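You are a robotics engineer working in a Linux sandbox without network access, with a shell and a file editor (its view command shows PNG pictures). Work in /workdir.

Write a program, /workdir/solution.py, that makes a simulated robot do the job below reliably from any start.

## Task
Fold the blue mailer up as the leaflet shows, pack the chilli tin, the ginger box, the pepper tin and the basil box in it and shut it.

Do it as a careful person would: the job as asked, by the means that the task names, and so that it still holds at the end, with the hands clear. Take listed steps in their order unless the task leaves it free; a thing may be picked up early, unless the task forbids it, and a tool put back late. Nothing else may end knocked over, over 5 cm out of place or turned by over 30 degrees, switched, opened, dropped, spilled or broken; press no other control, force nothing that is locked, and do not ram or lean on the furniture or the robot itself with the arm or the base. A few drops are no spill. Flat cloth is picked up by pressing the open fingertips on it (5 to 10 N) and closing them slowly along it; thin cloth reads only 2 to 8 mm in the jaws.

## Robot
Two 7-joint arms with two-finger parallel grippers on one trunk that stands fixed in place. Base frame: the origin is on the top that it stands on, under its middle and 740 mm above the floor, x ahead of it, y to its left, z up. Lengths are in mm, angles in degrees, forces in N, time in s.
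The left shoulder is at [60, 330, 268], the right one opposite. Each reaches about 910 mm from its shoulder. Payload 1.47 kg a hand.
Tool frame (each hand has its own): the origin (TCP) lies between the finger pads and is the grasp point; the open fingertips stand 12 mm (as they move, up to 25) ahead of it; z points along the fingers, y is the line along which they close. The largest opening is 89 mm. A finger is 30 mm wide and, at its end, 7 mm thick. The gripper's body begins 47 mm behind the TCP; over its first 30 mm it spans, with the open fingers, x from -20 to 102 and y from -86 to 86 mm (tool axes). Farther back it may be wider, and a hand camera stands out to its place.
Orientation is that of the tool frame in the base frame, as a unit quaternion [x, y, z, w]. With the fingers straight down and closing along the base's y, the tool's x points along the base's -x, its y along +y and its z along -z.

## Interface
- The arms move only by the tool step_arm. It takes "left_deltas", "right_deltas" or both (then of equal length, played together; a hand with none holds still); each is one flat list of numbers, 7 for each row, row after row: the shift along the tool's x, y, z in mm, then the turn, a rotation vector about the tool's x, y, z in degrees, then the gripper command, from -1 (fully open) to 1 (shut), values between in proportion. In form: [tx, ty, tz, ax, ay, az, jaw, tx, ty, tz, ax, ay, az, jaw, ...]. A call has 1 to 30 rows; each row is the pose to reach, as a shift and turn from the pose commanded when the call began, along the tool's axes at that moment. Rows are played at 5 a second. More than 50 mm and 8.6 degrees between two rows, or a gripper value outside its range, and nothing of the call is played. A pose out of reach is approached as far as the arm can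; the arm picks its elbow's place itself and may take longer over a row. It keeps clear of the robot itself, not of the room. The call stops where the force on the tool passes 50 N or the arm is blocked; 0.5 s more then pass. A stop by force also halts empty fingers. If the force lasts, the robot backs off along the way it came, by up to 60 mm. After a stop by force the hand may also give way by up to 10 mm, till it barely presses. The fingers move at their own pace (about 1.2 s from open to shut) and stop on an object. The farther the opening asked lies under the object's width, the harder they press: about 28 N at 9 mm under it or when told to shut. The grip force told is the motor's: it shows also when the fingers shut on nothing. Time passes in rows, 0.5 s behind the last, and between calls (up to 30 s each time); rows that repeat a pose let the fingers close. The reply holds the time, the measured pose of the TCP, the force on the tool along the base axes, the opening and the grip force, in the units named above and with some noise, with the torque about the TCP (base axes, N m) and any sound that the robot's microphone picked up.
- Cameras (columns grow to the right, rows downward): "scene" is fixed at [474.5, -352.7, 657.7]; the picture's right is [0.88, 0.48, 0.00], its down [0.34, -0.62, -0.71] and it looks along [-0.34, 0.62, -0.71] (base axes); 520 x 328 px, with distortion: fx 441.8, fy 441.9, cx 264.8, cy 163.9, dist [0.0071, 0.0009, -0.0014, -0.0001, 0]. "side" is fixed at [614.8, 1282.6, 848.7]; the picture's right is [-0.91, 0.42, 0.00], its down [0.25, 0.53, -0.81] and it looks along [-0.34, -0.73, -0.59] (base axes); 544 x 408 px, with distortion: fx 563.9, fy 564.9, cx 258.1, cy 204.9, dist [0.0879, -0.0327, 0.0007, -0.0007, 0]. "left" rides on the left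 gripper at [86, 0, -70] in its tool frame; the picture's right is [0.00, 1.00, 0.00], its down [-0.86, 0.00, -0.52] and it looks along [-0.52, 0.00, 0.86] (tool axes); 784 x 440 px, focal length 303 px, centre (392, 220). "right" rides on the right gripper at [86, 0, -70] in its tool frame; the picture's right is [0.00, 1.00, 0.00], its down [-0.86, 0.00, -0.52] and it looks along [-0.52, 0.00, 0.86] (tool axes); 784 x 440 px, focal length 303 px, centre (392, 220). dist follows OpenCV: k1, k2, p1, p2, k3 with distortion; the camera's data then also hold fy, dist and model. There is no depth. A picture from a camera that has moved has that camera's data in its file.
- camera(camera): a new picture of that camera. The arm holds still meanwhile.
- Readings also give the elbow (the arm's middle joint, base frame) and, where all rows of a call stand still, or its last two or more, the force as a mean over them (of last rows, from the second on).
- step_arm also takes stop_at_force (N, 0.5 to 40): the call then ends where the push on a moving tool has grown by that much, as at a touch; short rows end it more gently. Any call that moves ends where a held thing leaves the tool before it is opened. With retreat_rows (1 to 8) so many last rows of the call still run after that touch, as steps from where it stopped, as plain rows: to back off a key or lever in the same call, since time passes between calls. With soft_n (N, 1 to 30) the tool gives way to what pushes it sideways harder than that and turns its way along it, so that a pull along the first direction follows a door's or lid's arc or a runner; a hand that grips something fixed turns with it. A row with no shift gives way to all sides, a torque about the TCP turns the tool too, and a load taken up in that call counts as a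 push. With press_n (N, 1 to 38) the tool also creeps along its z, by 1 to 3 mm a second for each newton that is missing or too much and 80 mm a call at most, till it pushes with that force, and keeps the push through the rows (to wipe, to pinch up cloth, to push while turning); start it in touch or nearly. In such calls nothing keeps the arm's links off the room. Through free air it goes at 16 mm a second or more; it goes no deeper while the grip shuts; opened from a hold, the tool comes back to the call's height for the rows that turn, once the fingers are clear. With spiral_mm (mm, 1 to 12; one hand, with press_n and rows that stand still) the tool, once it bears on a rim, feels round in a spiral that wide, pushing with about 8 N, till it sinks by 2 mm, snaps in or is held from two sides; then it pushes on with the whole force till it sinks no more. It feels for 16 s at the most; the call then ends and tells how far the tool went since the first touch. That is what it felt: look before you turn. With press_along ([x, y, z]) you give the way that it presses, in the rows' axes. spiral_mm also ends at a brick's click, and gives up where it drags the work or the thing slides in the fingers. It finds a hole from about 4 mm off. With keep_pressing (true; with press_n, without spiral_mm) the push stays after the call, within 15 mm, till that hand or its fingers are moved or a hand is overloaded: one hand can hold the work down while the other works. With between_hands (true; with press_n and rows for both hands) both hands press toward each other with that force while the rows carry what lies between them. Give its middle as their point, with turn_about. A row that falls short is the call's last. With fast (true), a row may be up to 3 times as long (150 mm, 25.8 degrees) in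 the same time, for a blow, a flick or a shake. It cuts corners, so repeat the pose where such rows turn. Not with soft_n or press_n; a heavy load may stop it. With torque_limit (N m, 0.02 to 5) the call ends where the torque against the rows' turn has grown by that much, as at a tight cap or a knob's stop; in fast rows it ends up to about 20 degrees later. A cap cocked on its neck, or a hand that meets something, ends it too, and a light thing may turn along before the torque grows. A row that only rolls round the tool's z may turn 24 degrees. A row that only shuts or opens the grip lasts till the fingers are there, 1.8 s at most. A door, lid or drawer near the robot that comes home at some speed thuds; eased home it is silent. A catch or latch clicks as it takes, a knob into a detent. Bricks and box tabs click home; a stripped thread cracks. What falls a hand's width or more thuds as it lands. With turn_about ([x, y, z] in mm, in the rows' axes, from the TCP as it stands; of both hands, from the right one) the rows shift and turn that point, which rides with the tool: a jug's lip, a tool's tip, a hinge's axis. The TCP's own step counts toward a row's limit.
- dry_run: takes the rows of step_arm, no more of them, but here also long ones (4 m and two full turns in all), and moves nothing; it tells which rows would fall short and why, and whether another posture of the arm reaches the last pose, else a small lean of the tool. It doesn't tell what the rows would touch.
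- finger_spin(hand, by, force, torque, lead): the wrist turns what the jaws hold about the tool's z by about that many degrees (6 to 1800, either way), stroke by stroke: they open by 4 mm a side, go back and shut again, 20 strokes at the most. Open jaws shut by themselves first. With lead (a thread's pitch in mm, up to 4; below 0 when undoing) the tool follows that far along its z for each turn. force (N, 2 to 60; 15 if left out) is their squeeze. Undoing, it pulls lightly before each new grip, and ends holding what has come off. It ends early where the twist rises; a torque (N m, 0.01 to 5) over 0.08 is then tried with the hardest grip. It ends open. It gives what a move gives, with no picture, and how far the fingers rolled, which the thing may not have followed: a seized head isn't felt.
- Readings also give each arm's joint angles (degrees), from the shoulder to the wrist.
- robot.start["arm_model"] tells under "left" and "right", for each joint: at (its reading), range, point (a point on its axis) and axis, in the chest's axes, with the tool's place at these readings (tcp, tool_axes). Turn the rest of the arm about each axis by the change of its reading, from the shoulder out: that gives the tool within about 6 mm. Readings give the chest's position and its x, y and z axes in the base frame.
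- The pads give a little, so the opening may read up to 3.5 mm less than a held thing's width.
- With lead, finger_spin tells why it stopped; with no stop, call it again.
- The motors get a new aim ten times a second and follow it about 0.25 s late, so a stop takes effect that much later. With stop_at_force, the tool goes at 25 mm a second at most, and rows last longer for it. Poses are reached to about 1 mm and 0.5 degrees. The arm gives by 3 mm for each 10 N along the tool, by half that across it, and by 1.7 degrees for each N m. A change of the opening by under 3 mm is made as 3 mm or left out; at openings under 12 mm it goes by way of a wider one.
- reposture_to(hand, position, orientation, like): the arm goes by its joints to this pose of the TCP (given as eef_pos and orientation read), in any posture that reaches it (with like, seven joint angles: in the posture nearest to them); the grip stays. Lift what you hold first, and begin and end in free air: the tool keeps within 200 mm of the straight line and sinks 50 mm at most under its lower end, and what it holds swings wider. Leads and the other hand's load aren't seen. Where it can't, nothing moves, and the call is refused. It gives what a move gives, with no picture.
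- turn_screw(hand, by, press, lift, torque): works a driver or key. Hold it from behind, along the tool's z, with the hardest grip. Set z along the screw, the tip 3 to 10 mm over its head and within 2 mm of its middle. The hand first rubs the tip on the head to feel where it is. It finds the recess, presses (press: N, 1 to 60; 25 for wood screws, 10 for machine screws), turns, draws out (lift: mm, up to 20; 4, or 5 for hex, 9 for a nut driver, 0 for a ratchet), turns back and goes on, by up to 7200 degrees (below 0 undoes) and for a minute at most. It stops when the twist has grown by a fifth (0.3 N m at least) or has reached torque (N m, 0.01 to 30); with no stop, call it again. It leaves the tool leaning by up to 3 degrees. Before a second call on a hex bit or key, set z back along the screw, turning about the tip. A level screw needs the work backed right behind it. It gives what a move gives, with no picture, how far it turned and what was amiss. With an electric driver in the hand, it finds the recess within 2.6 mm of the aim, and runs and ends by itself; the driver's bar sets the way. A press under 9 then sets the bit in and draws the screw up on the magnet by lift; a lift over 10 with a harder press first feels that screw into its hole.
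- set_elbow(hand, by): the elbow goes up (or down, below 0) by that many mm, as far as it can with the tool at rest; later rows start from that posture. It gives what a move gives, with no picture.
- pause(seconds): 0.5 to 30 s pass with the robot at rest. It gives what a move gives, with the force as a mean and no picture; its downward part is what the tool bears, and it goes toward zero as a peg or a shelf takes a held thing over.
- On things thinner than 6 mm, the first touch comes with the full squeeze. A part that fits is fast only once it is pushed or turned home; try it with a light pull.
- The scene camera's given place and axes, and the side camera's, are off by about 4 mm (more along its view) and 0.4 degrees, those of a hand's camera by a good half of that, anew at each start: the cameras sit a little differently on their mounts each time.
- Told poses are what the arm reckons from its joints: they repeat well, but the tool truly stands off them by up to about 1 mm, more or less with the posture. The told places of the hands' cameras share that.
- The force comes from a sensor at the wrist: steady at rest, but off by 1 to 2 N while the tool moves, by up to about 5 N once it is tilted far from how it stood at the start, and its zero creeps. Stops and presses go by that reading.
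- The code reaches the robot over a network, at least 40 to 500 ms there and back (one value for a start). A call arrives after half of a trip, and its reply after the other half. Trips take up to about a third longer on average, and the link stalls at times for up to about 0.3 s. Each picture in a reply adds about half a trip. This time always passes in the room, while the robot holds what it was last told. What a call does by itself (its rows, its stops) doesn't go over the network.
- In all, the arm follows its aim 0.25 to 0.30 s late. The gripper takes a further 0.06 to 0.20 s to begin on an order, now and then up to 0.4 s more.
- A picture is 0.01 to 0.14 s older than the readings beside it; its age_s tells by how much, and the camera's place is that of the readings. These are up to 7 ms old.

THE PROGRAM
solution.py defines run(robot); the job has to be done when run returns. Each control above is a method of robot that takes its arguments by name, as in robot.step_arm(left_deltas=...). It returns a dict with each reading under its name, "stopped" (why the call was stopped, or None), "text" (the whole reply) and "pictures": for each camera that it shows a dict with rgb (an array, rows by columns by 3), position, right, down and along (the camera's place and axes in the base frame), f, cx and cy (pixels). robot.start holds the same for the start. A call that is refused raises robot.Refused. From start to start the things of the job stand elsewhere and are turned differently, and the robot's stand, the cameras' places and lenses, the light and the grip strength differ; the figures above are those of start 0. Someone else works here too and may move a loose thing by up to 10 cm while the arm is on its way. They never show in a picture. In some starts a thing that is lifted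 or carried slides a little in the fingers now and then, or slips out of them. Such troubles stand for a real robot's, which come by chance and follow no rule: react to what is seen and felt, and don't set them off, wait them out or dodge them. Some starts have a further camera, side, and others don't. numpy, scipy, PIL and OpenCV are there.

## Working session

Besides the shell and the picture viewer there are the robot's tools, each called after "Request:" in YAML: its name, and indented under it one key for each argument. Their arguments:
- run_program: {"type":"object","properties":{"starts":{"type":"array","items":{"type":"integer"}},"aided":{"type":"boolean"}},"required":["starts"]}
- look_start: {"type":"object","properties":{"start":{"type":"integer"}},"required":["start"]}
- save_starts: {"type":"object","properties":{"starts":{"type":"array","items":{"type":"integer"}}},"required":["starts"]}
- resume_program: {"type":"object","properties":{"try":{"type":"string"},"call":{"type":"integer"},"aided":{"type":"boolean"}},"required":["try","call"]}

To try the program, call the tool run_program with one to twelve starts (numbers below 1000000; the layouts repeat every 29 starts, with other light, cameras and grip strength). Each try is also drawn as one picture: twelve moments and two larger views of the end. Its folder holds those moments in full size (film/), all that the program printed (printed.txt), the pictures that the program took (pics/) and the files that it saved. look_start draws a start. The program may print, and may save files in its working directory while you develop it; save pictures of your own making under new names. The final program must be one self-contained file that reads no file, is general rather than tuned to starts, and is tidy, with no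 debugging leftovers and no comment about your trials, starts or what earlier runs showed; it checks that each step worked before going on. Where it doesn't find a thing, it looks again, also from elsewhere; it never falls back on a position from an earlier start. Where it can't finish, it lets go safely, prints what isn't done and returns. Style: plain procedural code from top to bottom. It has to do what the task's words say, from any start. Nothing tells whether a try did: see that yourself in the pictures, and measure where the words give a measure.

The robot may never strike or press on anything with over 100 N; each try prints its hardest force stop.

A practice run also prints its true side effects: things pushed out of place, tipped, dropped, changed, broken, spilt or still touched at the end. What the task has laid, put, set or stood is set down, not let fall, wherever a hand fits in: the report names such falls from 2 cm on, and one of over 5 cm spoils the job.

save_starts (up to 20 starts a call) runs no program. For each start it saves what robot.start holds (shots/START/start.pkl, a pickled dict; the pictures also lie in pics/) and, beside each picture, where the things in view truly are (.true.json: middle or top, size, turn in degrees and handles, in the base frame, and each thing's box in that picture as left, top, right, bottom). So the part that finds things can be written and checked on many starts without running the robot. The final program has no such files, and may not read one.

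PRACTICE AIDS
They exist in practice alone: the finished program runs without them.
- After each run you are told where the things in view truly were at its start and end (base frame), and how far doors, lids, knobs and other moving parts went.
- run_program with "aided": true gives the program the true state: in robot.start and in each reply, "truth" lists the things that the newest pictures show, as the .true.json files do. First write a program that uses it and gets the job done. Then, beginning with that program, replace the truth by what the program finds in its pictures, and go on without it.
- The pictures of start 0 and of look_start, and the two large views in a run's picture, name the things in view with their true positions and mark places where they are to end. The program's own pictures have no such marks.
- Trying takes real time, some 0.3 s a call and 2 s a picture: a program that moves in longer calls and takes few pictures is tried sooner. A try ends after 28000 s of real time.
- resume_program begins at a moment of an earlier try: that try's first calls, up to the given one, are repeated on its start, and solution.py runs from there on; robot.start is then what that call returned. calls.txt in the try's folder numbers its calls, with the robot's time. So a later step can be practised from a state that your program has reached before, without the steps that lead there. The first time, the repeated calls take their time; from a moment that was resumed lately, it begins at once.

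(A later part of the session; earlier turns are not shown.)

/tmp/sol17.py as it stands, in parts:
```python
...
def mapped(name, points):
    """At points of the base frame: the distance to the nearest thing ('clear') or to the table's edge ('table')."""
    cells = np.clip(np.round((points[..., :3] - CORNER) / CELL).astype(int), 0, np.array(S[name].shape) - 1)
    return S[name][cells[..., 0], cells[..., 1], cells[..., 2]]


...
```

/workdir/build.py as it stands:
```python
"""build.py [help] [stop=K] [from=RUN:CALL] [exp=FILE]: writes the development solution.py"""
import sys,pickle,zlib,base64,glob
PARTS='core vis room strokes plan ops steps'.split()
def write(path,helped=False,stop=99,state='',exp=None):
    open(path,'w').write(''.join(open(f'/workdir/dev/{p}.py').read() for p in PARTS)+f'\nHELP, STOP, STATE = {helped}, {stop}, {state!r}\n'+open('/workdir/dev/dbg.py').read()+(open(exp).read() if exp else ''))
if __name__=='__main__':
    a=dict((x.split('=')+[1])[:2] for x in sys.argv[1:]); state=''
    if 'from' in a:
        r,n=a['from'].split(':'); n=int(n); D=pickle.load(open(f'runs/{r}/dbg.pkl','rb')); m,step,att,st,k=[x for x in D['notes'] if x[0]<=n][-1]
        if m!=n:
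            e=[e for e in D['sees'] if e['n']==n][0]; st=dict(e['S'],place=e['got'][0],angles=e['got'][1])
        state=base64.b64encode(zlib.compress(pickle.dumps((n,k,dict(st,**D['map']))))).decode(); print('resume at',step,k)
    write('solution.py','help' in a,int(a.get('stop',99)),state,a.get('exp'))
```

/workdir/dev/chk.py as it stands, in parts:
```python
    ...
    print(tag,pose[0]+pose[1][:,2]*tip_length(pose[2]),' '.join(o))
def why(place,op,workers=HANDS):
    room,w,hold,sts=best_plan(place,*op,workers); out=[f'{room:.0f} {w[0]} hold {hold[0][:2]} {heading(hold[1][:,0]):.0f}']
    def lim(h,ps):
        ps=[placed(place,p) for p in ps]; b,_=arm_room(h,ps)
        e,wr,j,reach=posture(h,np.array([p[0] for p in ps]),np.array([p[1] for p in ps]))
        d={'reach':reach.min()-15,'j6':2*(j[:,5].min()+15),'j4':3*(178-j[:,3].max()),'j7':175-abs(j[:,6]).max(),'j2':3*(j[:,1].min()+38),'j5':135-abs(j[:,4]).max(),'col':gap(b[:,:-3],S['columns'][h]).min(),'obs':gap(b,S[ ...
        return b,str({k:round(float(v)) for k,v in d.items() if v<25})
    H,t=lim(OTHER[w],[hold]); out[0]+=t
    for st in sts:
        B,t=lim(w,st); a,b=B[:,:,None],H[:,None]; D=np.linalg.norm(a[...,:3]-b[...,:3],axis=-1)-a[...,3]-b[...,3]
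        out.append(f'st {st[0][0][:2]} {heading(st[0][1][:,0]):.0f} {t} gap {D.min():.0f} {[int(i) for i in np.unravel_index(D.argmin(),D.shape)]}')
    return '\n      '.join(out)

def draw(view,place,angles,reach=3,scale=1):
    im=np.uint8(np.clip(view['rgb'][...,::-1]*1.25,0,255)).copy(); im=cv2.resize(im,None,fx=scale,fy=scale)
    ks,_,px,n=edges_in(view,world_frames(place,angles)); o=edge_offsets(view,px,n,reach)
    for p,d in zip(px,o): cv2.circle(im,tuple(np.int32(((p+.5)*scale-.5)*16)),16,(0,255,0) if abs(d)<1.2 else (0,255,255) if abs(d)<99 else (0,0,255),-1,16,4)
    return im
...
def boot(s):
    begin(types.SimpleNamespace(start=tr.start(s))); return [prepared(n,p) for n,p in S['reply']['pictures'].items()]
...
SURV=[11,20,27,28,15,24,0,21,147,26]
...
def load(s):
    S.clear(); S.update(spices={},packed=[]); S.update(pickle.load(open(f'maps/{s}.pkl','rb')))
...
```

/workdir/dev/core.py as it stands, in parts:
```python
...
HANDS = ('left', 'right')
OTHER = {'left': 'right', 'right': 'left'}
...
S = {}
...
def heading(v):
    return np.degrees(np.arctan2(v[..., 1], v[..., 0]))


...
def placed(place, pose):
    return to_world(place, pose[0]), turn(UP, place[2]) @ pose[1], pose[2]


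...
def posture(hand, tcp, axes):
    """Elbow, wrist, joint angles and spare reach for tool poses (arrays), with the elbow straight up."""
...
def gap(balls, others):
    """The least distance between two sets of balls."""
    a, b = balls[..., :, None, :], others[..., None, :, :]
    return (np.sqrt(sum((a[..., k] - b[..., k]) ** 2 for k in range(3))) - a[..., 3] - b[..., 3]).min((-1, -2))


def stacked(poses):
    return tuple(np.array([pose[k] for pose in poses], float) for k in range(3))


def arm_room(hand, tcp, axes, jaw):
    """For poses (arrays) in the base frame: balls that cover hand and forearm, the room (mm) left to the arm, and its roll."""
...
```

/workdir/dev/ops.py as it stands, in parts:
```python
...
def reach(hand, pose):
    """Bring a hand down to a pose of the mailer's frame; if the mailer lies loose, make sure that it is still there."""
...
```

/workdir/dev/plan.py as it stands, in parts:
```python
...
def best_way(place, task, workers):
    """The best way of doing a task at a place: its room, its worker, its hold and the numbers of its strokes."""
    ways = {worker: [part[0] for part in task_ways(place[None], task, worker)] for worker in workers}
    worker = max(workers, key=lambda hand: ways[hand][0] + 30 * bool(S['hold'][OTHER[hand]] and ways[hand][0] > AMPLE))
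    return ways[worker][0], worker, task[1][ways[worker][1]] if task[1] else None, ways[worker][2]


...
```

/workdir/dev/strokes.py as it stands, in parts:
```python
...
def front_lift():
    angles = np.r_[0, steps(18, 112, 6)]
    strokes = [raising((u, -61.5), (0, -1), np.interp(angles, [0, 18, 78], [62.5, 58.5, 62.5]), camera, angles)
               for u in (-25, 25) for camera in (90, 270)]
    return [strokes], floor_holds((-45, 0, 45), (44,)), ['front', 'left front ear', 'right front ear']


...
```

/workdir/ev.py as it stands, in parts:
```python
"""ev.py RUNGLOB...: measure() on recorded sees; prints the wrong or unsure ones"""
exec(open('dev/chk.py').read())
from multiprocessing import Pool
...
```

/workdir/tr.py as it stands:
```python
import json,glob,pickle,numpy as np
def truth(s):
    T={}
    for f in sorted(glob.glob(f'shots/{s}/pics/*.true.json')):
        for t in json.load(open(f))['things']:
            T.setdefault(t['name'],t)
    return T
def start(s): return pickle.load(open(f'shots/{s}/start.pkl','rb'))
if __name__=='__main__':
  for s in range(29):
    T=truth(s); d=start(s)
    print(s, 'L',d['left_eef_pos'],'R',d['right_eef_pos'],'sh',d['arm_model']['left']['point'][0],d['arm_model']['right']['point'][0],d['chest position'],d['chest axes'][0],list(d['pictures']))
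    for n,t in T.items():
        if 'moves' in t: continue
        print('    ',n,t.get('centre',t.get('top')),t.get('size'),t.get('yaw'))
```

```bash
cat /tmp/bash_jobs.1000/5da90a74ab29/stdout /tmp/bash_jobs.1000/5da90a74ab29/stderr | cut -c1-140
```

```text
######## 0
raise_front    way 13070 13064 143 119 5 [212.5  90.6 376.4] 19
raise_front    way 13155 13152 150 140 5 [250.1  62.5  66.7] 36
raise_front    way 13584 13573 133 127 5 [221.7  56.9 386.9] 53
raise_front    way 13505 13501 100 94 4 [220.2  46.4 376.7] 69
raise_front    way 13168 13162 81 75 3 [215.2  50.4 376.5] 85
raise_front    way 13175 13162 48 39 2 [207.4  59.4 377.2] 101
fold_ears    route right -36 [ 90.8 150.2  80. ] [ 75.  -95.6  80. ] [ 274.6 -234.5  220. ] [ 407.  -175.5  220. ]
PEEK slid 186 None 
PEEK slid 231 None 
tip_flap    route right -12 [381.8 -92.2 283. ] [ 293.8 -143.9  230. ]
end 389 67 745
######## 21
raise_front    way 10306 10237 176 163 4 [168.5  10.3 429.7] 146
raise_front    way 9865 9804 254 248 7 [178.8  48.3 119.5] 158
raise_front    way 10342 10283 228 180 6 [150.   29.  488.9] 170
raise_front    way 10297 10235 210 207 7 [186.5  27.5 478.9] 184
raise_front    way 9922 9862 193 188 6 [176.8  28.4 478.2] 195
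raise_front    way 10326 10251 202 141 5 [146.8  33.9 488.2] 207
raise_front    way 9899 9841 207 201 6 [179.7  42.  477.6] 219
raise_front    way 10312 10252 219 214 6 [211.4 -16.9 477. ] 230
raise_front    way 10842 10753 166 160 5 [201.9 -18.5 476.8] 242
raise_front    way 10349 10290 149 133 4 [154.   41.6 487. ] 254
raise_front    way 10330 10272 196 191 6 [191.9 -11.  476.4] 266
raise_front    way 10332 10272 154 148 5 [189.4 -10.4 476.2] 278
raise_front    way 10331 10265 173 166 6 [206.8 -23.  475.7] 291
raise_front    way 10299 10236 134 125 4 [164.7  37.7 485.5] 303
raise_front plan -38
raise front: the arms have no room at the mailer
raise_front    way 10306 10247 198 186 6 [201.7 -34.9 474.9] 316
raise_front    way 10329 10260 124 96 4 [ 192.8 -126.3  454.4] 328
raise_front    way 10285 10222 120 105 4 [184.4 -95.2 455.1] 341
raise_front    way 10286 10217 114 100 3 [184.3 -29.2 114.9] 353
raise_front    way 10356 10301 74 38 2 [186.4 -37.6 475.1] 368
raise_front    route right -30 [ 353.5 -392.5  345. ] [ 314.5 -489.1  345. ] [-126.6 -125.4   80. ] [-185.4 -201.6   80. ]
raise_front    route right -11 [-134.8 -120.2  170. ] [-194.8 -199.5  170. ] [ 69.  -71.4  80. ] [157. -90.  80.]
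PEEK slid 315 None 
PEEK slid 365 None 
fold_wing    route right -34 [ 489.5 -138.9  345. ] [ 274.8 -234.5  345. ] [ 84.6 -96.4 345. ] [107.2 118.1 345. ]
end 526 95 1031
######## 15
raise_front    way 4487 2975 390 182 5 [165.  -72.3 152.7] 426
raise_front    way 4519 3065 373 198 5 [161.9 -79.9 143.2] 434
raise_front    way 4507 3015 384 182 5 [166.2 -72.2 152.7] 440
raise_front    way 4526 3174 368 198 5 [163.1 -79.9 143.2] 447
raise_front    way 4510 3053 379 183 5 [167.4 -72.1 152.7] 453
raise_front    way 4529 3142 363 198 5 [164.3 -79.8 143.2] 459
raise_front    way 4520 2939 374 183 5 [168.6 -72.1 152.7] 466
raise_front    way 4524 3119 410 132 4 [145.5 -79.8 143.2] 472
raise_front    way 4517 3040 298 138 3 [165.5 -53.1 162.9] 479
raise_front    way 4506 3044 274 57 2 [166.4 -72.2 153.4] 485
raise_front    way 4480 3092 179 0 1 [167.4 -70.8 153. ] 490
raise_front plan -1
crease_back    route right -23 [107.3 -89.6 345. ] [ 186.7 -120.3  345. ] [ 436.2 -382.9  345. ] [ 431.6 -251.   345. ]
raise_strip    route right -14 [ 350.1 -309.6  125. ] [ 285.8 -394.7  125. ] [ 110.3 -615.6  220. ] [ 249.9 -659.1  220. ]
fold_ears    route right -15 [ 269.3 -529.1  170. ] [ 324.8 -445.5  170. ] [ 342.3 -288.6   98.8] [ 339.4 -387.7   98.8]
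PEEK slid 220 None 
PEEK slid 255 None 
fold_wing    route right -35 [ 431.6 -251.   345. ] [ 289.8 -281.1  345. ] [ 87.6 -96.6 345. ] [113.2 119.5 345. ]
end 403 75 816
######## 24
fold_ears    route right -13 [ 529.9 -329.8  220. ] [ 501.6 -169.1  220. ] [ 293.1 -359.2   80. ] [ 212.  -407.9   80. ]
PEEK slid 128 None 
PEEK slid 160 None 
fold_wing    route right -41 [ 431.6 -250.8  220. ] [ 289.8 -280.9  220. ] [ 97.6 -97.8 156. ] [133.4 122.2 156. ]
fold_wing fold wing: the right arm has no clear way
fold_wing    route right -41 [ 431.6 -250.8  220. ] [ 289.8 -280.9  220. ] [ 97.6 -97.8 156. ] [133.4 122.2 156. ]
fold_wing fold wing: the right arm has no clear way
fold_wing    route right -41 [ 431.6 -250.8  220. ] [ 289.8 -280.9  220. ] [ 97.6 -97.8 156. ] [133.4 122.2 156. ]
fold_wing fold wing: the right arm has no clear way
FAILED fold wing
end 277 48 526
######## 27
raise_front    way 4805 4732 64 51 2 [ 456.5 -237.7  131.6] 570
raise_front    way 4804 4730 46 0 1 [ 458.8 -235.9  132.1] 577
PEEK slid 131 None 
PEEK slid 168 None 
end 314 53 598
######## 11
raise_front    way 1790 1439 542 269 7 [131.9 -89.1  54. ] 4
raise_front    way 1836 1433 567 268 7 [ 146.2 -109.5   53.4] 7
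raise_front    way 1686 1388 568 233 6 [ 139.8 -104.4   52.9] 10
raise_front    way 1763 1442 440 183 5 [133.  -88.   52.7] 14
raise_front    way 1827 1443 404 157 4 [127.  -88.5  52.2] 17
raise_front    way 1718 1408 372 116 3 [135.5 -87.6  52.2] 20
raise_front    way 1849 1459 512 64 2 [ 146.  -107.    41.8] 24
raise_front    way 1696 1400 433 63 2 [118.9 -75.1  52.3] 27
raise_front    way 2334 1787 270 0 1 [126.1 -85.   52.9] 30
raise_front plan -3
crease_back plan 1
fold_ears plan 2
fold_ears    route left -15 [177.3 -31.4 220. ] [263.6  70.   80. ]
PEEK slid 227 None 
PEEK slid 261 None 
fold_wing    route right -39 [ 431.6 -409.   345. ] [ 289.8 -378.9  345. ] [ 86.3 -96.5 345. ] [111.5 127.4 345. ]
end 403 76 786
######## 20
raise_front    way 4109 3996 79 67 3 [173.7 -42.4  52. ] 71
raise_front    way 4252 4129 66 50 2 [164.4 -40.8  51.4] 76
roll_first_wall    route left -13 [197.3 -60.7 170. ] [133.3  87.8 170. ]
PEEK slid 182 None 
PEEK slid 228 None 
fold_wing    route right -42 [ 431.7 -251.   220. ] [ 289.9 -281.1  220. ] [ 96.2 -97.8 156. ] [128.8 112.  156. ]
fold_wing fold wing: the right arm has no clear way
fold_wing    route right -42 [ 431.7 -251.   220. ] [ 289.9 -281.1  220. ] [ 96.2 -97.8 156. ] [128.8 112.  156. ]
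fold_wing fold wing: the right arm has no clear way
fold_wing    route right -42 [ 431.7 -251.   220. ] [ 289.9 -281.1  220. ] [ 96.2 -97.8 156. ] [128.8 112.  156. ]
fold_wing fold wing: the right arm has no clear way
FAILED fold wing
end 348 64 638
######## 28
raise_front    way 5556 5500 271 260 10 [167.7 -49.   54.5] 126
raise_front    way 5412 5349 230 213 7 [156.9 -46.1  53.2] 135
raise_front    way 5569 5510 199 183 6 [163.8 -54.3  53.9] 143
raise_front    way 5591 5534 153 139 5 [162.  -50.4  53.2] 151
raise_front    way 5428 5372 144 130 5 [157.7 -35.3  54.2] 160
raise_front    route right -12 [ 314.4 -612.4  345. ] [ 254.1 -545.5  345. ] [186.4 149.6 345. ] [209.3 236.6 345. ]
raise_front    way 5498 5433 114 98 4 [153.7 -35.1  54.2] 169
raise_front    way 5534 5475 72 60 3 [160.7 -35.6  54.8] 177
raise_front    route left -29 [353.5 392.4 345. ] [290.  378.9 345. ] [331.6 -55.2  80. ] [ 383.5 -128.7   80. ]
raise_front    way 5558 5495 136 119 4 [166.8 -55.4  54.6] 185
raise_front    way 5565 5506 69 58 3 [161.2 -35.4  54.8] 192
raise_front    way 5569 5505 136 119 4 [167.3 -55.3  54.6] 200
raise_front    way 5588 5529 68 58 3 [161.6 -35.2  54.8] 207
raise_front    way 5569 5503 135 119 4 [167.7 -55.1  54.6] 214
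raise_front    way 5592 5531 68 58 3 [162.1 -35.1  54.8] 221
raise_front    way 5522 5454 145 74 3 [168.2 -14.9  44.6] 228
raise_front plan -19
raise front: the arms have no room at the mailer
raise_front    way 5499 5439 89 42 2 [165.1 -22.4  45.1] 235
raise_front    way 5420 5343 60 39 2 [156.2 -10.9  55.7] 242
raise_front    way 5522 5452 65 0 1 [151.1 -10.5  55.5] 249
PEEK slid 300 None 
PEEK slid 338 None 
fold_wing    route right -15 [177.5  31.4 220. ] [149.7 -54.2 220. ] [ 346.3 -154.8  156. ] [ 423.1 -107.8  156. ]
fold_wing    route right -36 [ 431.8 -251.   345. ] [ 290.  -281.1  345. ] [ 88.2 -96.7 345. ] [115.7 131.4 345. ]
end 508 90 971
######## 26
raise_front    way 13343 13340 75 71 3 [256.1  56.4 394.2] 309
raise_front    way 13321 13316 38 34 2 [251.5  46.8 394.3] 325
PEEK slid 161 None 
PEEK slid 206 None 
end 371 59 709
######## 147
PEEK slid 128 None 
PEEK slid 160 None 
end 310 50 592
```

```bash
cd /workdir && python - <<'EOF'
import re
s=open('dev/chk.py').read()
a=s.index('def why('); b=s.index('def draw(')
s=s[:a]+'''def lims(h,ps):
    tcp,ax,jaw=stacked(ps); b=arm_room(h,tcp,ax,jaw)[0]; e,wr,j,reach=posture(h,tcp,ax)
    d={'reach':reach.min()-15,'j6':2*(j[:,5].min()+15),'j4':3*(178-j[:,3].max()),'j7':175-abs(j[:,6]).max(),'j2':3*(j[:,1].min()+38),'j5':135-abs(j[:,4]).max(),'stand':gap(b[:,:-3],S['stand'][h]).min(),'map':(mapped('clear',b)-b[...,3]).min(),'table':(mapped('table', tcp) + 10 * np.maximum(tcp[..., 2] - 29, 0)).min()}
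    return b,' '.join(f'{k}={v:.0f}' for k,v in d.items() if v<18)
def why(place,task,workers=HANDS):
    room,w,hold,ch=best_way(np.array(place,float),task,workers); out=f'{room:.0f} {w[0]}'
    if hold: H,t=lims(OTHER[w],[placed(place,hold)]); out+=f' hold {hold[0][:2]} {heading(hold[1][:,0]):.0f} {t}'
    for job,k in zip(task[0],ch):
        st=job[k]; B,t=lims(w,[placed(place,p) for p in st]); out+=f' | st {st[0][0][0]:.0f} {heading(st[0][1][:,0]):.0f} {t}'
        if hold: a,b=B[:,:,None],H[:,None]; D=np.linalg.norm(a[...,:3]-b[...,:3],axis=-1)-a[...,3]-b[...,3]; out+=f' gap {D.min():.0f} {[int(i) for i in np.unravel_index(D.argmin(),D.shape)]}'
    return out
'''+s[b:]
open('dev/chk.py','w').write(s)
EOF
cat > /tmp/a.py <<'EOF'
exec(open('dev/chk.py').read())
for s in range(29):
    if s in SURV: load(s)
    else: boot(s)
    m=tr.truth(s)['blue mailer']; p=np.array([*m['centre'][:2],m['yaw']]); print(s,p,why(p,front_lift()))
EOF
python /tmp/a.py
```

```text
0 [214. 170.  56.] -31 l hold [-45.  44.] 0  | st 25 -90  gap -31 [17, 14, 13]Traceback (most recent call last):
  File "/tmp/a.py", line 5, in <module>
    m=tr.truth(s)['blue mailer']; p=np.array([*m['centre'][:2],m['yaw']]); print(s,p,why(p,front_lift()))
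                                                                                     ~~~^^^^^^^^^^^^^^^^
  File "<string>", line 35, in why
  File "/tmp/sol24.py", line 846, in best_way
    ways = {worker: [part[0] for part in task_ways(place[None], task, worker)] for worker in workers}
                                         ~~~~~~~~~^^^^^^^^^^^^^^^^^^^^^^^^^^^
  File "/tmp/sol24.py", line 838, in task_ways
    change = [0.2 * (distance(aimed(OTHER[worker]), pose) > 16) for pose in holds] or 0
                              ~~~~~^^^^^^^^^^^^^^^
  File "/tmp/sol24.py", line 1132, in aimed
    return to_mailer(S['place'], tcp), turn(UP, -S['place'][2]) @ axes, jaw
                     ~^^^^^^^^^
KeyError: 'place'
```

```bash
cd /workdir && ls && wc -l dev/*.py && cat build.py && cat dev/core.py
```

```text
b.sh
build.py
c4.py
c5.py
dev
dev_bak1
ed.py
ev.py
l.sh
m.py
maps
pics
pv.py
runs
shots
solution.py
start0
sv.py
t2.py
tr.py
     6 dev/c1.py
     8 dev/c2.py
    11 dev/c3.py
    79 dev/chk.py
   311 dev/core.py
    81 dev/dbg.py
    74 dev/dbg_old.py
    21 dev/dry.py
    19 dev/e1.py
    26 dev/e2.py
    15 dev/e3.py
    32 dev/e4.py
    52 dev/e5.py
    43 dev/e6.py
    60 dev/e7.py
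    48 dev/e8.py
    30 dev/e9.py
    11 dev/g.py
    60 dev/h.py
    15 dev/k0.py
    10 dev/k1.py
     8 dev/k2.py
   121 dev/lib0.py
    40 dev/m1.py
    21 dev/m10.py
    16 dev/m11.py
    10 dev/m2.py
    44 dev/m3.py
     9 dev/m4.py
    48 dev/m5.py
    20 dev/m6.py
     4 dev/m7.py
     4 dev/m8.py
     6 dev/m9.py
    15 dev/mapview.py
    28 dev/mock.py
   334 dev/ops.py
   227 dev/ops_old.py
   321 dev/ops_v2.py
   155 dev/plan.py
    68 dev/room.py
   367 dev/steps.py
   187 dev/strokes.py
    12 dev/top.py
   233 dev/vis.py
    24 dev/viz.py
  3334 total
"""build.py [help] [stop=K] [from=RUN:CALL] [exp=FILE]: writes the development solution.py"""
import sys,pickle,zlib,base64,glob
PARTS='core vis room strokes plan ops steps'.split()
def write(path,helped=False,stop=99,state='',exp=None):
    open(path,'w').write(''.join(open(f'/workdir/dev/{p}.py').read() for p in PARTS)+f'\nHELP, STOP, STATE = {helped}, {stop}, {state!r}\n'+open('/workdir/dev/dbg.py').read()+(open(exp).read() if exp else ''))
if __name__=='__main__':
    a=dict((x.split('=')+[1])[:2] for x in sys.argv[1:]); state=''
    if 'from' in a:
        r,n=a['from'].split(':'); n=int(n); D=pickle.load(open(f'runs/{r}/dbg.pkl','rb')); m,step,att,st,k=[x for x in D['notes'] if x[0]<=n][-1]
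        if m!=n:
            e=[e for e in D['sees'] if e['n']==n][0]; st=dict(e['S'],place=e['got'][0],angles=e['got'][1])
        state=base64.b64encode(zlib.compress(pickle.dumps((n,k,dict(st,**D['map']))))).decode(); print('resume at',step,k)
    write('solution.py','help' in a,int(a.get('stop',99)),state,a.get('exp'))
"""Fold the blue mailer, pack the four spices in it and shut it."""
import heapq

import cv2
import numpy as np
from scipy.ndimage import distance_transform_edt
from scipy.sparse import coo_matrix
from scipy.sparse.csgraph import dijkstra
from scipy.spatial.transform import Rotation

HANDS = ('left', 'right')
OTHER = {'left': 'right', 'right': 'left'}
UP = np.array([0.0, 0.0, 1.0])
OPEN = 88.8
S = {}


class Failed(Exception):
    """A step that could not be done."""


def require(condition, trouble):
    if not condition:
        raise Failed(trouble)


# ---------------------------------------------------------------- geometry

def unit(v):
    v = np.asarray(v, float)
    return v / np.maximum(np.linalg.norm(v, axis=-1, keepdims=True), 1e-9)


def sin(degrees):
    return np.sin(np.radians(degrees))


def cos(degrees):
    return np.cos(np.radians(degrees))


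def heading(v):
    return np.degrees(np.arctan2(v[..., 1], v[..., 0]))


def wrap(degrees):
    return (degrees + 180) % 360 - 180


def turn(axis, degrees):
    return cv2.Rodrigues(unit(axis) * np.radians(degrees))[0]


def steps(first, last, most):
    return np.linspace(first, last, int(np.ceil(abs(last - first) / most)) + 1)


def to_world(place, points):
    """Points in the mailer's frame, given its place (x, y, yaw), in the base frame."""
    return np.asarray(points, float) @ turn(UP, place[2]).T + [place[0], place[1], 0]


def to_mailer(place, points):
    return (np.asarray(points, float) - [place[0], place[1], 0]) @ turn(UP, place[2])


def points_at(places, points):
    """Points of the mailer's frame in the base frame, for each of many places."""
    c, s = cos(places[:, 2:3]), sin(places[:, 2:3])
    return np.dstack([places[:, :1] + c * points[:, 0] - s * points[:, 1], places[:, 1:2] + s * points[:, 0] + c * points[:, 1],
                      0 * c + points[:, 2]])


def placed(place, pose):
    return to_world(place, pose[0]), turn(UP, place[2]) @ pose[1], pose[2]


def tip_length(jaw):
    """How far the fingertips stand ahead of the TCP."""
    return np.interp(jaw, [0, 10, 20, 35, 50, 65, 78, OPEN], [25.0, 25.8, 26.2, 25.3, 23.8, 21.1, 16.9, 13.1])


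def fingers(tip, camera, jaw=0.0, lean=(0, 0)):
    """The pose (TCP, axes, opening) with the fingertips at tip, pointing down.

    camera is the heading of the hand's camera; lean tilts the wrist by that many degrees along x and y.
    """
    axes = turn([-lean[1], lean[0], 0], np.hypot(*lean)) @ turn(UP, camera) @ np.diag([1.0, -1.0, -1.0])
    return np.asarray(tip, float) - tip_length(jaw) * axes[:, 2], axes, jaw


def touching(point, toward, camera):
    """The pose whose shut fingers reach point with the side that faces toward."""
    tcp, axes, jaw = fingers(point, camera)
    return tcp - axes @ (np.round(toward @ axes) * [15, 7, 0]), axes, jaw


def shifted(pose, by, jaw=None):
    return pose[0] + by, pose[1], pose[2] if jaw is None else jaw


def distance(pose, other):
    """How far two poses are apart, a degree counting as about three quarters of a millimetre."""
    return np.linalg.norm(pose[0] - other[0]) + 30 * np.linalg.norm(pose[1] - other[1])


def at_height(pose, z):
    return shifted(pose, UP * (z - pose[0][2]))


# ---------------------------------------------------------------- the blank
# The mailer's frame: origin in the middle of its floor, u to its right, v toward the lid.
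# Each panel: its parent, a point of its crease, the way it extends, and its outline when flat.

PANELS = {
    'floor': (None, (0, 0), (0, 1), [(-103.2, -61.5), (103.2, -61.5), (103.2, 61.5), (-103.2, 61.5)]),
    'front': ('floor', (0, -61.5), (0, -1), [(-100, -61.5), (-100, -124), (-10.5, -124), (-7.4, -116.6), (0, -113.5),
                                             (7.4, -116.6), (10.5, -124), (100, -124), (100, -61.5)]),
    'back': ('floor', (0, 61.5), (0, 1), [(100, 61.5), (100, 124.4), (-100, 124.4), (-100, 61.5)]),
    'lid': ('back', (0, 124.4), (0, 1), [(92, 124.4), (92, 244), (-92, 244), (-92, 124.4)]),
    'flap': ('lid', (0, 244), (0, 1), [(87, 244), (87, 282), (81, 295), (68, 300.5), (-68, 300.5), (-81, 295),
                                       (-87, 282), (-87, 244)]),
}
SIDES = {1: 'right', -1: 'left'}
EAR = [(100, 65), (153, 65), (156.5, 68), (156.5, 106.5), (132, 120), (100, 122)]
WING = [(92, 128), (100, 128), (110, 134), (124, 147), (136, 163), (145.5, 177), (145.5, 218), (92, 237)]
for _s, _side in SIDES.items():
    for _name, _parent, _outline in (
            ('front ear', 'front', [(u, -v) for u, v in EAR[::-1]]),
            ('back ear', 'back', EAR),
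            ('wing', 'lid', WING),
            ('outer', 'floor', [(103.2, -62.5), (166.4, -62.5), (166.4, 62.5), (103.2, 62.5)]),
            ('top', _side + ' outer', [(166.4, -59), (173.1, -59), (173.1, 59), (166.4, 59)]),
            ('inner', _side + ' top', [(173.1, -58.5), (234, -55.5), (234, 55.5), (173.1, 58.5)])):
        PANELS[_side + ' ' + _name] = (_parent, (_s * _outline[0][0], 0), (_s, 0), [(_s * u, v) for u, v in _outline][::_s])


def grid_on(outline):
    """Points some 25 mm apart that cover a flat panel."""
    low, high = np.min(outline, 0), np.max(outline, 0)
    return np.array([(u, v, 1.5) for u in steps(low[0], high[0], 25) for v in steps(low[1], high[1], 25)
                     if cv2.pointPolygonTest(np.float32(outline), (u, v), True) > -8])


GRIDS = {name: grid_on(panel[3]) for name, panel in PANELS.items()}


def panel_frames(angles):
    """For each panel the turn and shift that carry its flat points to their folded places."""
    frames = {None: (np.eye(3), np.zeros(3))}
    for name, (parent, crease, way, _) in PANELS.items():
        fold = turn([way[1], -way[0], 0], angles.get(name, 0.0))
        pivot = np.array([crease[0], crease[1], 1.5])
        axes, shift = frames[parent]
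        frames[name] = axes @ fold, shift + axes @ (pivot - fold @ pivot)
    return frames


def on_panel(angles, name, u, v, z=1.5):
    axes, shift = panel_frames(angles)[name]
    return axes @ [u, v, z] + shift


# ---------------------------------------------------------------- the arms

UPPER_ARM, FOREARM, FOREARM_KINK, WRIST_BEHIND, WRIST_ASIDE = 297.7, 351.2, 12.75, 246.7, 76.0
# Balls (x, y, z, radius) that cover the hand, in its tool frame, and the stand's pole, in the base frame.
HAND_BALLS = np.array([[0, 7, 8, 17], [0, -7, 8, 17], [0, 30, -42, 23], [0, -30, -42, 23], [2, 21, -72, 34],
                       [2, -21, -72, 34], [0, 15, -115, 39], [0, -15, -115, 39], [-38, 0, -100, 26], [94, 0, -80, 25],
                       [60, 0, -108, 18], [0, 0, -165, 50], [0, 0, -215, 48], [0, 0, -255, 50]], float)
JAW_SHARE = np.r_[0.5, -0.5, 0.4, -0.4, np.zeros(10)]
POLE_BALLS = np.array([[0, 0, 20, 55], [35, 0, 90, 45], [-30, 0, 100, 55], [-90, 0, 90, 45], [-40, 0, 190, 40],
                       [-55, 0, 260, 40], [-70, 0, 330, 40], [-85, 0, 400, 40], [-100, 0, 470, 40], [-115, 0, 540, 40]], float)


def posture(hand, tcp, axes):
    """Elbow, wrist, joint angles and spare reach for tool poses (arrays), with the elbow straight up."""
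    shoulder, z = S['shoulder'][hand], axes[..., 2]
    aside = unit((shoulder - tcp + WRIST_BEHIND * z) * [1, 1, 0])
    for _ in range(8):
        wrist = tcp - WRIST_BEHIND * z + WRIST_ASIDE * aside
        line = wrist - shoulder
        span, out = np.linalg.norm(line, axis=-1), unit(line * [1, 1, 0])
        d = np.clip(span, 60, UPPER_ARM + FOREARM - 0.1)
        slope = np.degrees(np.arcsin(line[..., 2] / span))
        rise = slope + np.degrees(np.arccos((d * d + UPPER_ARM ** 2 - FOREARM ** 2) / (2 * d * UPPER_ARM)))
        dip = slope - np.degrees(np.arccos((d * d + FOREARM ** 2 - UPPER_ARM ** 2) / (2 * d * FOREARM))) - FOREARM_KINK
        forearm = out * cos(dip)[..., None] + UP * sin(dip)[..., None]
        toward = forearm + 0.5 * out
        aside = unit(0.4 * aside + unit(z * np.sum(toward * z, -1, keepdims=True) - toward))
    elbow = shoulder + UPPER_ARM * (out * cos(rise)[..., None] + UP * sin(rise)[..., None])
    plane, pitch_axis = np.cross(UP, out), np.cross(z, aside)
    twist = np.degrees(np.arctan2(np.sum(np.cross(plane, pitch_axis) * forearm, -1), np.sum(plane * pitch_axis, -1)))
    roll = np.degrees(np.arctan2(np.sum(aside * axes[..., 1], -1), -np.sum(aside * axes[..., 0], -1)))
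    pitch = np.degrees(np.arctan2(-np.sum(forearm * aside, -1), np.sum(forearm * z, -1)))
    way = -1 if hand == 'left' else 1
    joints = np.stack([way * heading(out), 79.85 - rise, 0 * rise, 10.15 + rise - dip, way * twist,
                       pitch, way * roll], -1)
    return elbow, wrist, joints, UPPER_ARM + FOREARM - span


def gap(balls, others):
    """The least distance between two sets of balls."""
    a, b = balls[..., :, None, :], others[..., None, :, :]
    return (np.sqrt(sum((a[..., k] - b[..., k]) ** 2 for k in range(3))) - a[..., 3] - b[..., 3]).min((-1, -2))


def stacked(poses):
    return tuple(np.array([pose[k] for pose in poses], float) for k in range(3))


def arm_room(hand, tcp, axes, jaw):
    """For poses (arrays) in the base frame: balls that cover hand and forearm, the room (mm) left to the arm, and its roll."""
    elbow, wrist, joints, reach = posture(hand, tcp, axes)
    local = HAND_BALLS[:, :3] + np.multiply.outer(jaw, JAW_SHARE)[..., None] * [0, 1, 0]
    forearm = wrist[..., None, :] + (elbow - wrist)[..., None, :] * np.array([0, 0.22, 0.45, 0.7, 1.0])[:, None]
    centres = np.concatenate([local @ axes.swapaxes(-1, -2) + tcp[..., None, :], forearm], -2)
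    balls = np.float32(np.concatenate([centres, 0 * centres[..., :1] + np.r_[HAND_BALLS[:, 3], [68] * 5][:, None]], -1))
    j1, j2, _, j4, j5, j6, j7 = np.moveaxis(joints, -1, 0)
    room = np.min([reach - 15, 160 - abs(j1), 3 * (j2 + 38), 3 * (178 - j4), 135 - abs(j5), 2 * (j6 + 15), 2 * (150 - j6), 175 - abs(j7),
                   gap(balls[..., :-3, :], S['stand'][hand]), (mapped('clear', balls) - balls[..., 3]).min(-1),
                   mapped('table', tcp) + 10 * np.maximum(tcp[..., 2] - 29, 0)], 0)
    return balls, room, j7


# ---------------------------------------------------------------- moving

def begin(robot):
    S.clear()
    S.update(robot=robot, reply=robot.start, aim={}, hold=dict.fromkeys(HANDS), angles=dict.fromkeys(PANELS, 0.0), shoulder={},
             spices={}, packed=[],             clear=np.full((1, 1, 1), 999.0), table=np.full((1, 1, 1), 999.0),
             mounts={name: np.zeros(6) for name in robot.start['pictures']}, casts=dict.fromkeys(robot.start['pictures'], 0.0))
    for hand in HANDS:
        S['shoulder'][hand] = np.add(robot.start['chest position'], robot.start['arm_model'][hand]['point'][0])
        S['aim'][hand] = measured(hand)
    S['stand'] = {hand: np.vstack([POLE_BALLS] + [[p[0], p[1], z, 105 if own == OTHER.get(hand) and z > 200 else 68]
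                                                  for own, p in S['shoulder'].items() for z in (20, 80, 140, 210, 280)])
                  for hand in HANDS + (None,)}


def measured(hand):
    reply = S['reply']
    return (np.array(reply[hand + '_eef_pos'], float), Rotation.from_quat(reply[hand + '_orientation']).as_matrix(),
            reply[hand + '_opening'])


def force(hand):
    return np.array(S['reply'][hand + '_contact_force'], float)


def resync(hand):
    """In free air, take the measured pose for the commanded one where the two have come apart."""
    (tcp, axes, jaw), (true_tcp, true_axes, _) = S['aim'][hand], measured(hand)
    if np.linalg.norm(true_tcp - tcp) > 1.4:
        tcp = true_tcp
    if np.degrees(Rotation.from_matrix(axes.T @ true_axes).magnitude()) > 0.7:
        axes = true_axes
    S['aim'][hand] = tcp, axes, jaw


def between(a, b, mm, degrees):
    """Poses from a (left out) to b in even steps."""
    spin = Rotation.from_matrix(a[1].T @ b[1]).as_rotvec()
    count = max(1, int(np.ceil(max(np.linalg.norm(b[0] - a[0]) / mm, np.degrees(np.linalg.norm(spin)) / degrees))))
    return [(a[0] + (b[0] - a[0]) * k / count, a[1] @ cv2.Rodrigues(spin * k / count)[0], b[2]) for k in range(1, count + 1)]


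def move(hand, poses, mm=45, degrees=8, patience=2, **options):
    """Move a hand through poses of the base frame. Returns why it was stopped, or None."""
    path = []
    for pose in poses:
        path += between(path[-1] if path else S['aim'][hand], pose, mm, degrees)
    while path:
        played, path = [S['aim'][hand]] + path[:30], path[30:]
        tcp, axes, _ = played[0]
        rows = [np.r_[axes.T @ (p - tcp), np.degrees(Rotation.from_matrix(axes.T @ r).as_rotvec()), np.clip(1 - 2 * jaw / OPEN, -1, 1)]
                for p, r, jaw in played[1:]]
        S['reply'] = S['robot'].step_arm(**{hand + '_deltas': np.ravel(rows).tolist()}, **options)
        stopped, S['aim'][hand] = S['reply']['stopped'], played[-1]
        if stopped:
            line = [(row, pose) for row in range(1, len(played)) for pose in between(played[row - 1], played[row], 0.3, 0.5)]
            row, nearest = min(line, key=lambda entry: distance(entry[1], measured(hand)))
            S['aim'][hand] = nearest if "row's line" in stopped else measured(hand)[:2] + nearest[2:]
            if 'held thing' in stopped and not S['hold'][hand]:
                return move(hand, played[row:] + path, mm, degrees, patience, **options)
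            if 'blocked' in stopped and patience and np.linalg.norm(force(hand)) < 8:
                return move(hand, played[row:] + path, mm / 2, degrees / 2, patience - 1, **options)
            return stopped
    return None


def polar(hand, pose):
    """A pose as radius, bearing and height about the shoulder, lean, and roll from straight outward."""
    line, axes = pose[0] - S['shoulder'][hand], pose[1]
    lean = unit(np.cross(-UP, axes[:, 2])) * np.arccos(np.clip(-axes[2, 2], -1, 1))
    roll = wrap(heading(cv2.Rodrigues(-lean)[0] @ axes[:, 0]) - heading(line))
    return np.array([np.hypot(line[0], line[1]), heading(line), line[2], lean[0], lean[1], roll])


def from_polar(hand, q, jaw):
    axes = cv2.Rodrigues(np.array([q[3], q[4], 0.0]))[0] @ turn(UP, q[1] + q[5]) @ np.diag([1.0, -1.0, -1.0])
    return S['shoulder'][hand] + turn(UP, q[1]) @ [q[0], 0, q[2]], axes, jaw


def arc(hand, start, end, mm):
    """Poses round the shoulder from start to end, which keep the wrist within its roll range."""
    a, b = polar(hand, start), polar(hand, end)
    change = abs(b - a)
    length = np.linalg.norm([change[0], np.radians(change[1]) * max(a[0], b[0]), change[2]])
    count = int(max(length / mm, (abs(b[1] + b[5] - a[1] - a[5]) + np.degrees(change[3] + change[4])) / 18)) + 1
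    return [from_polar(hand, a + (b - a) * k / count, end[2]) for k in range(1, count + 1)]
```

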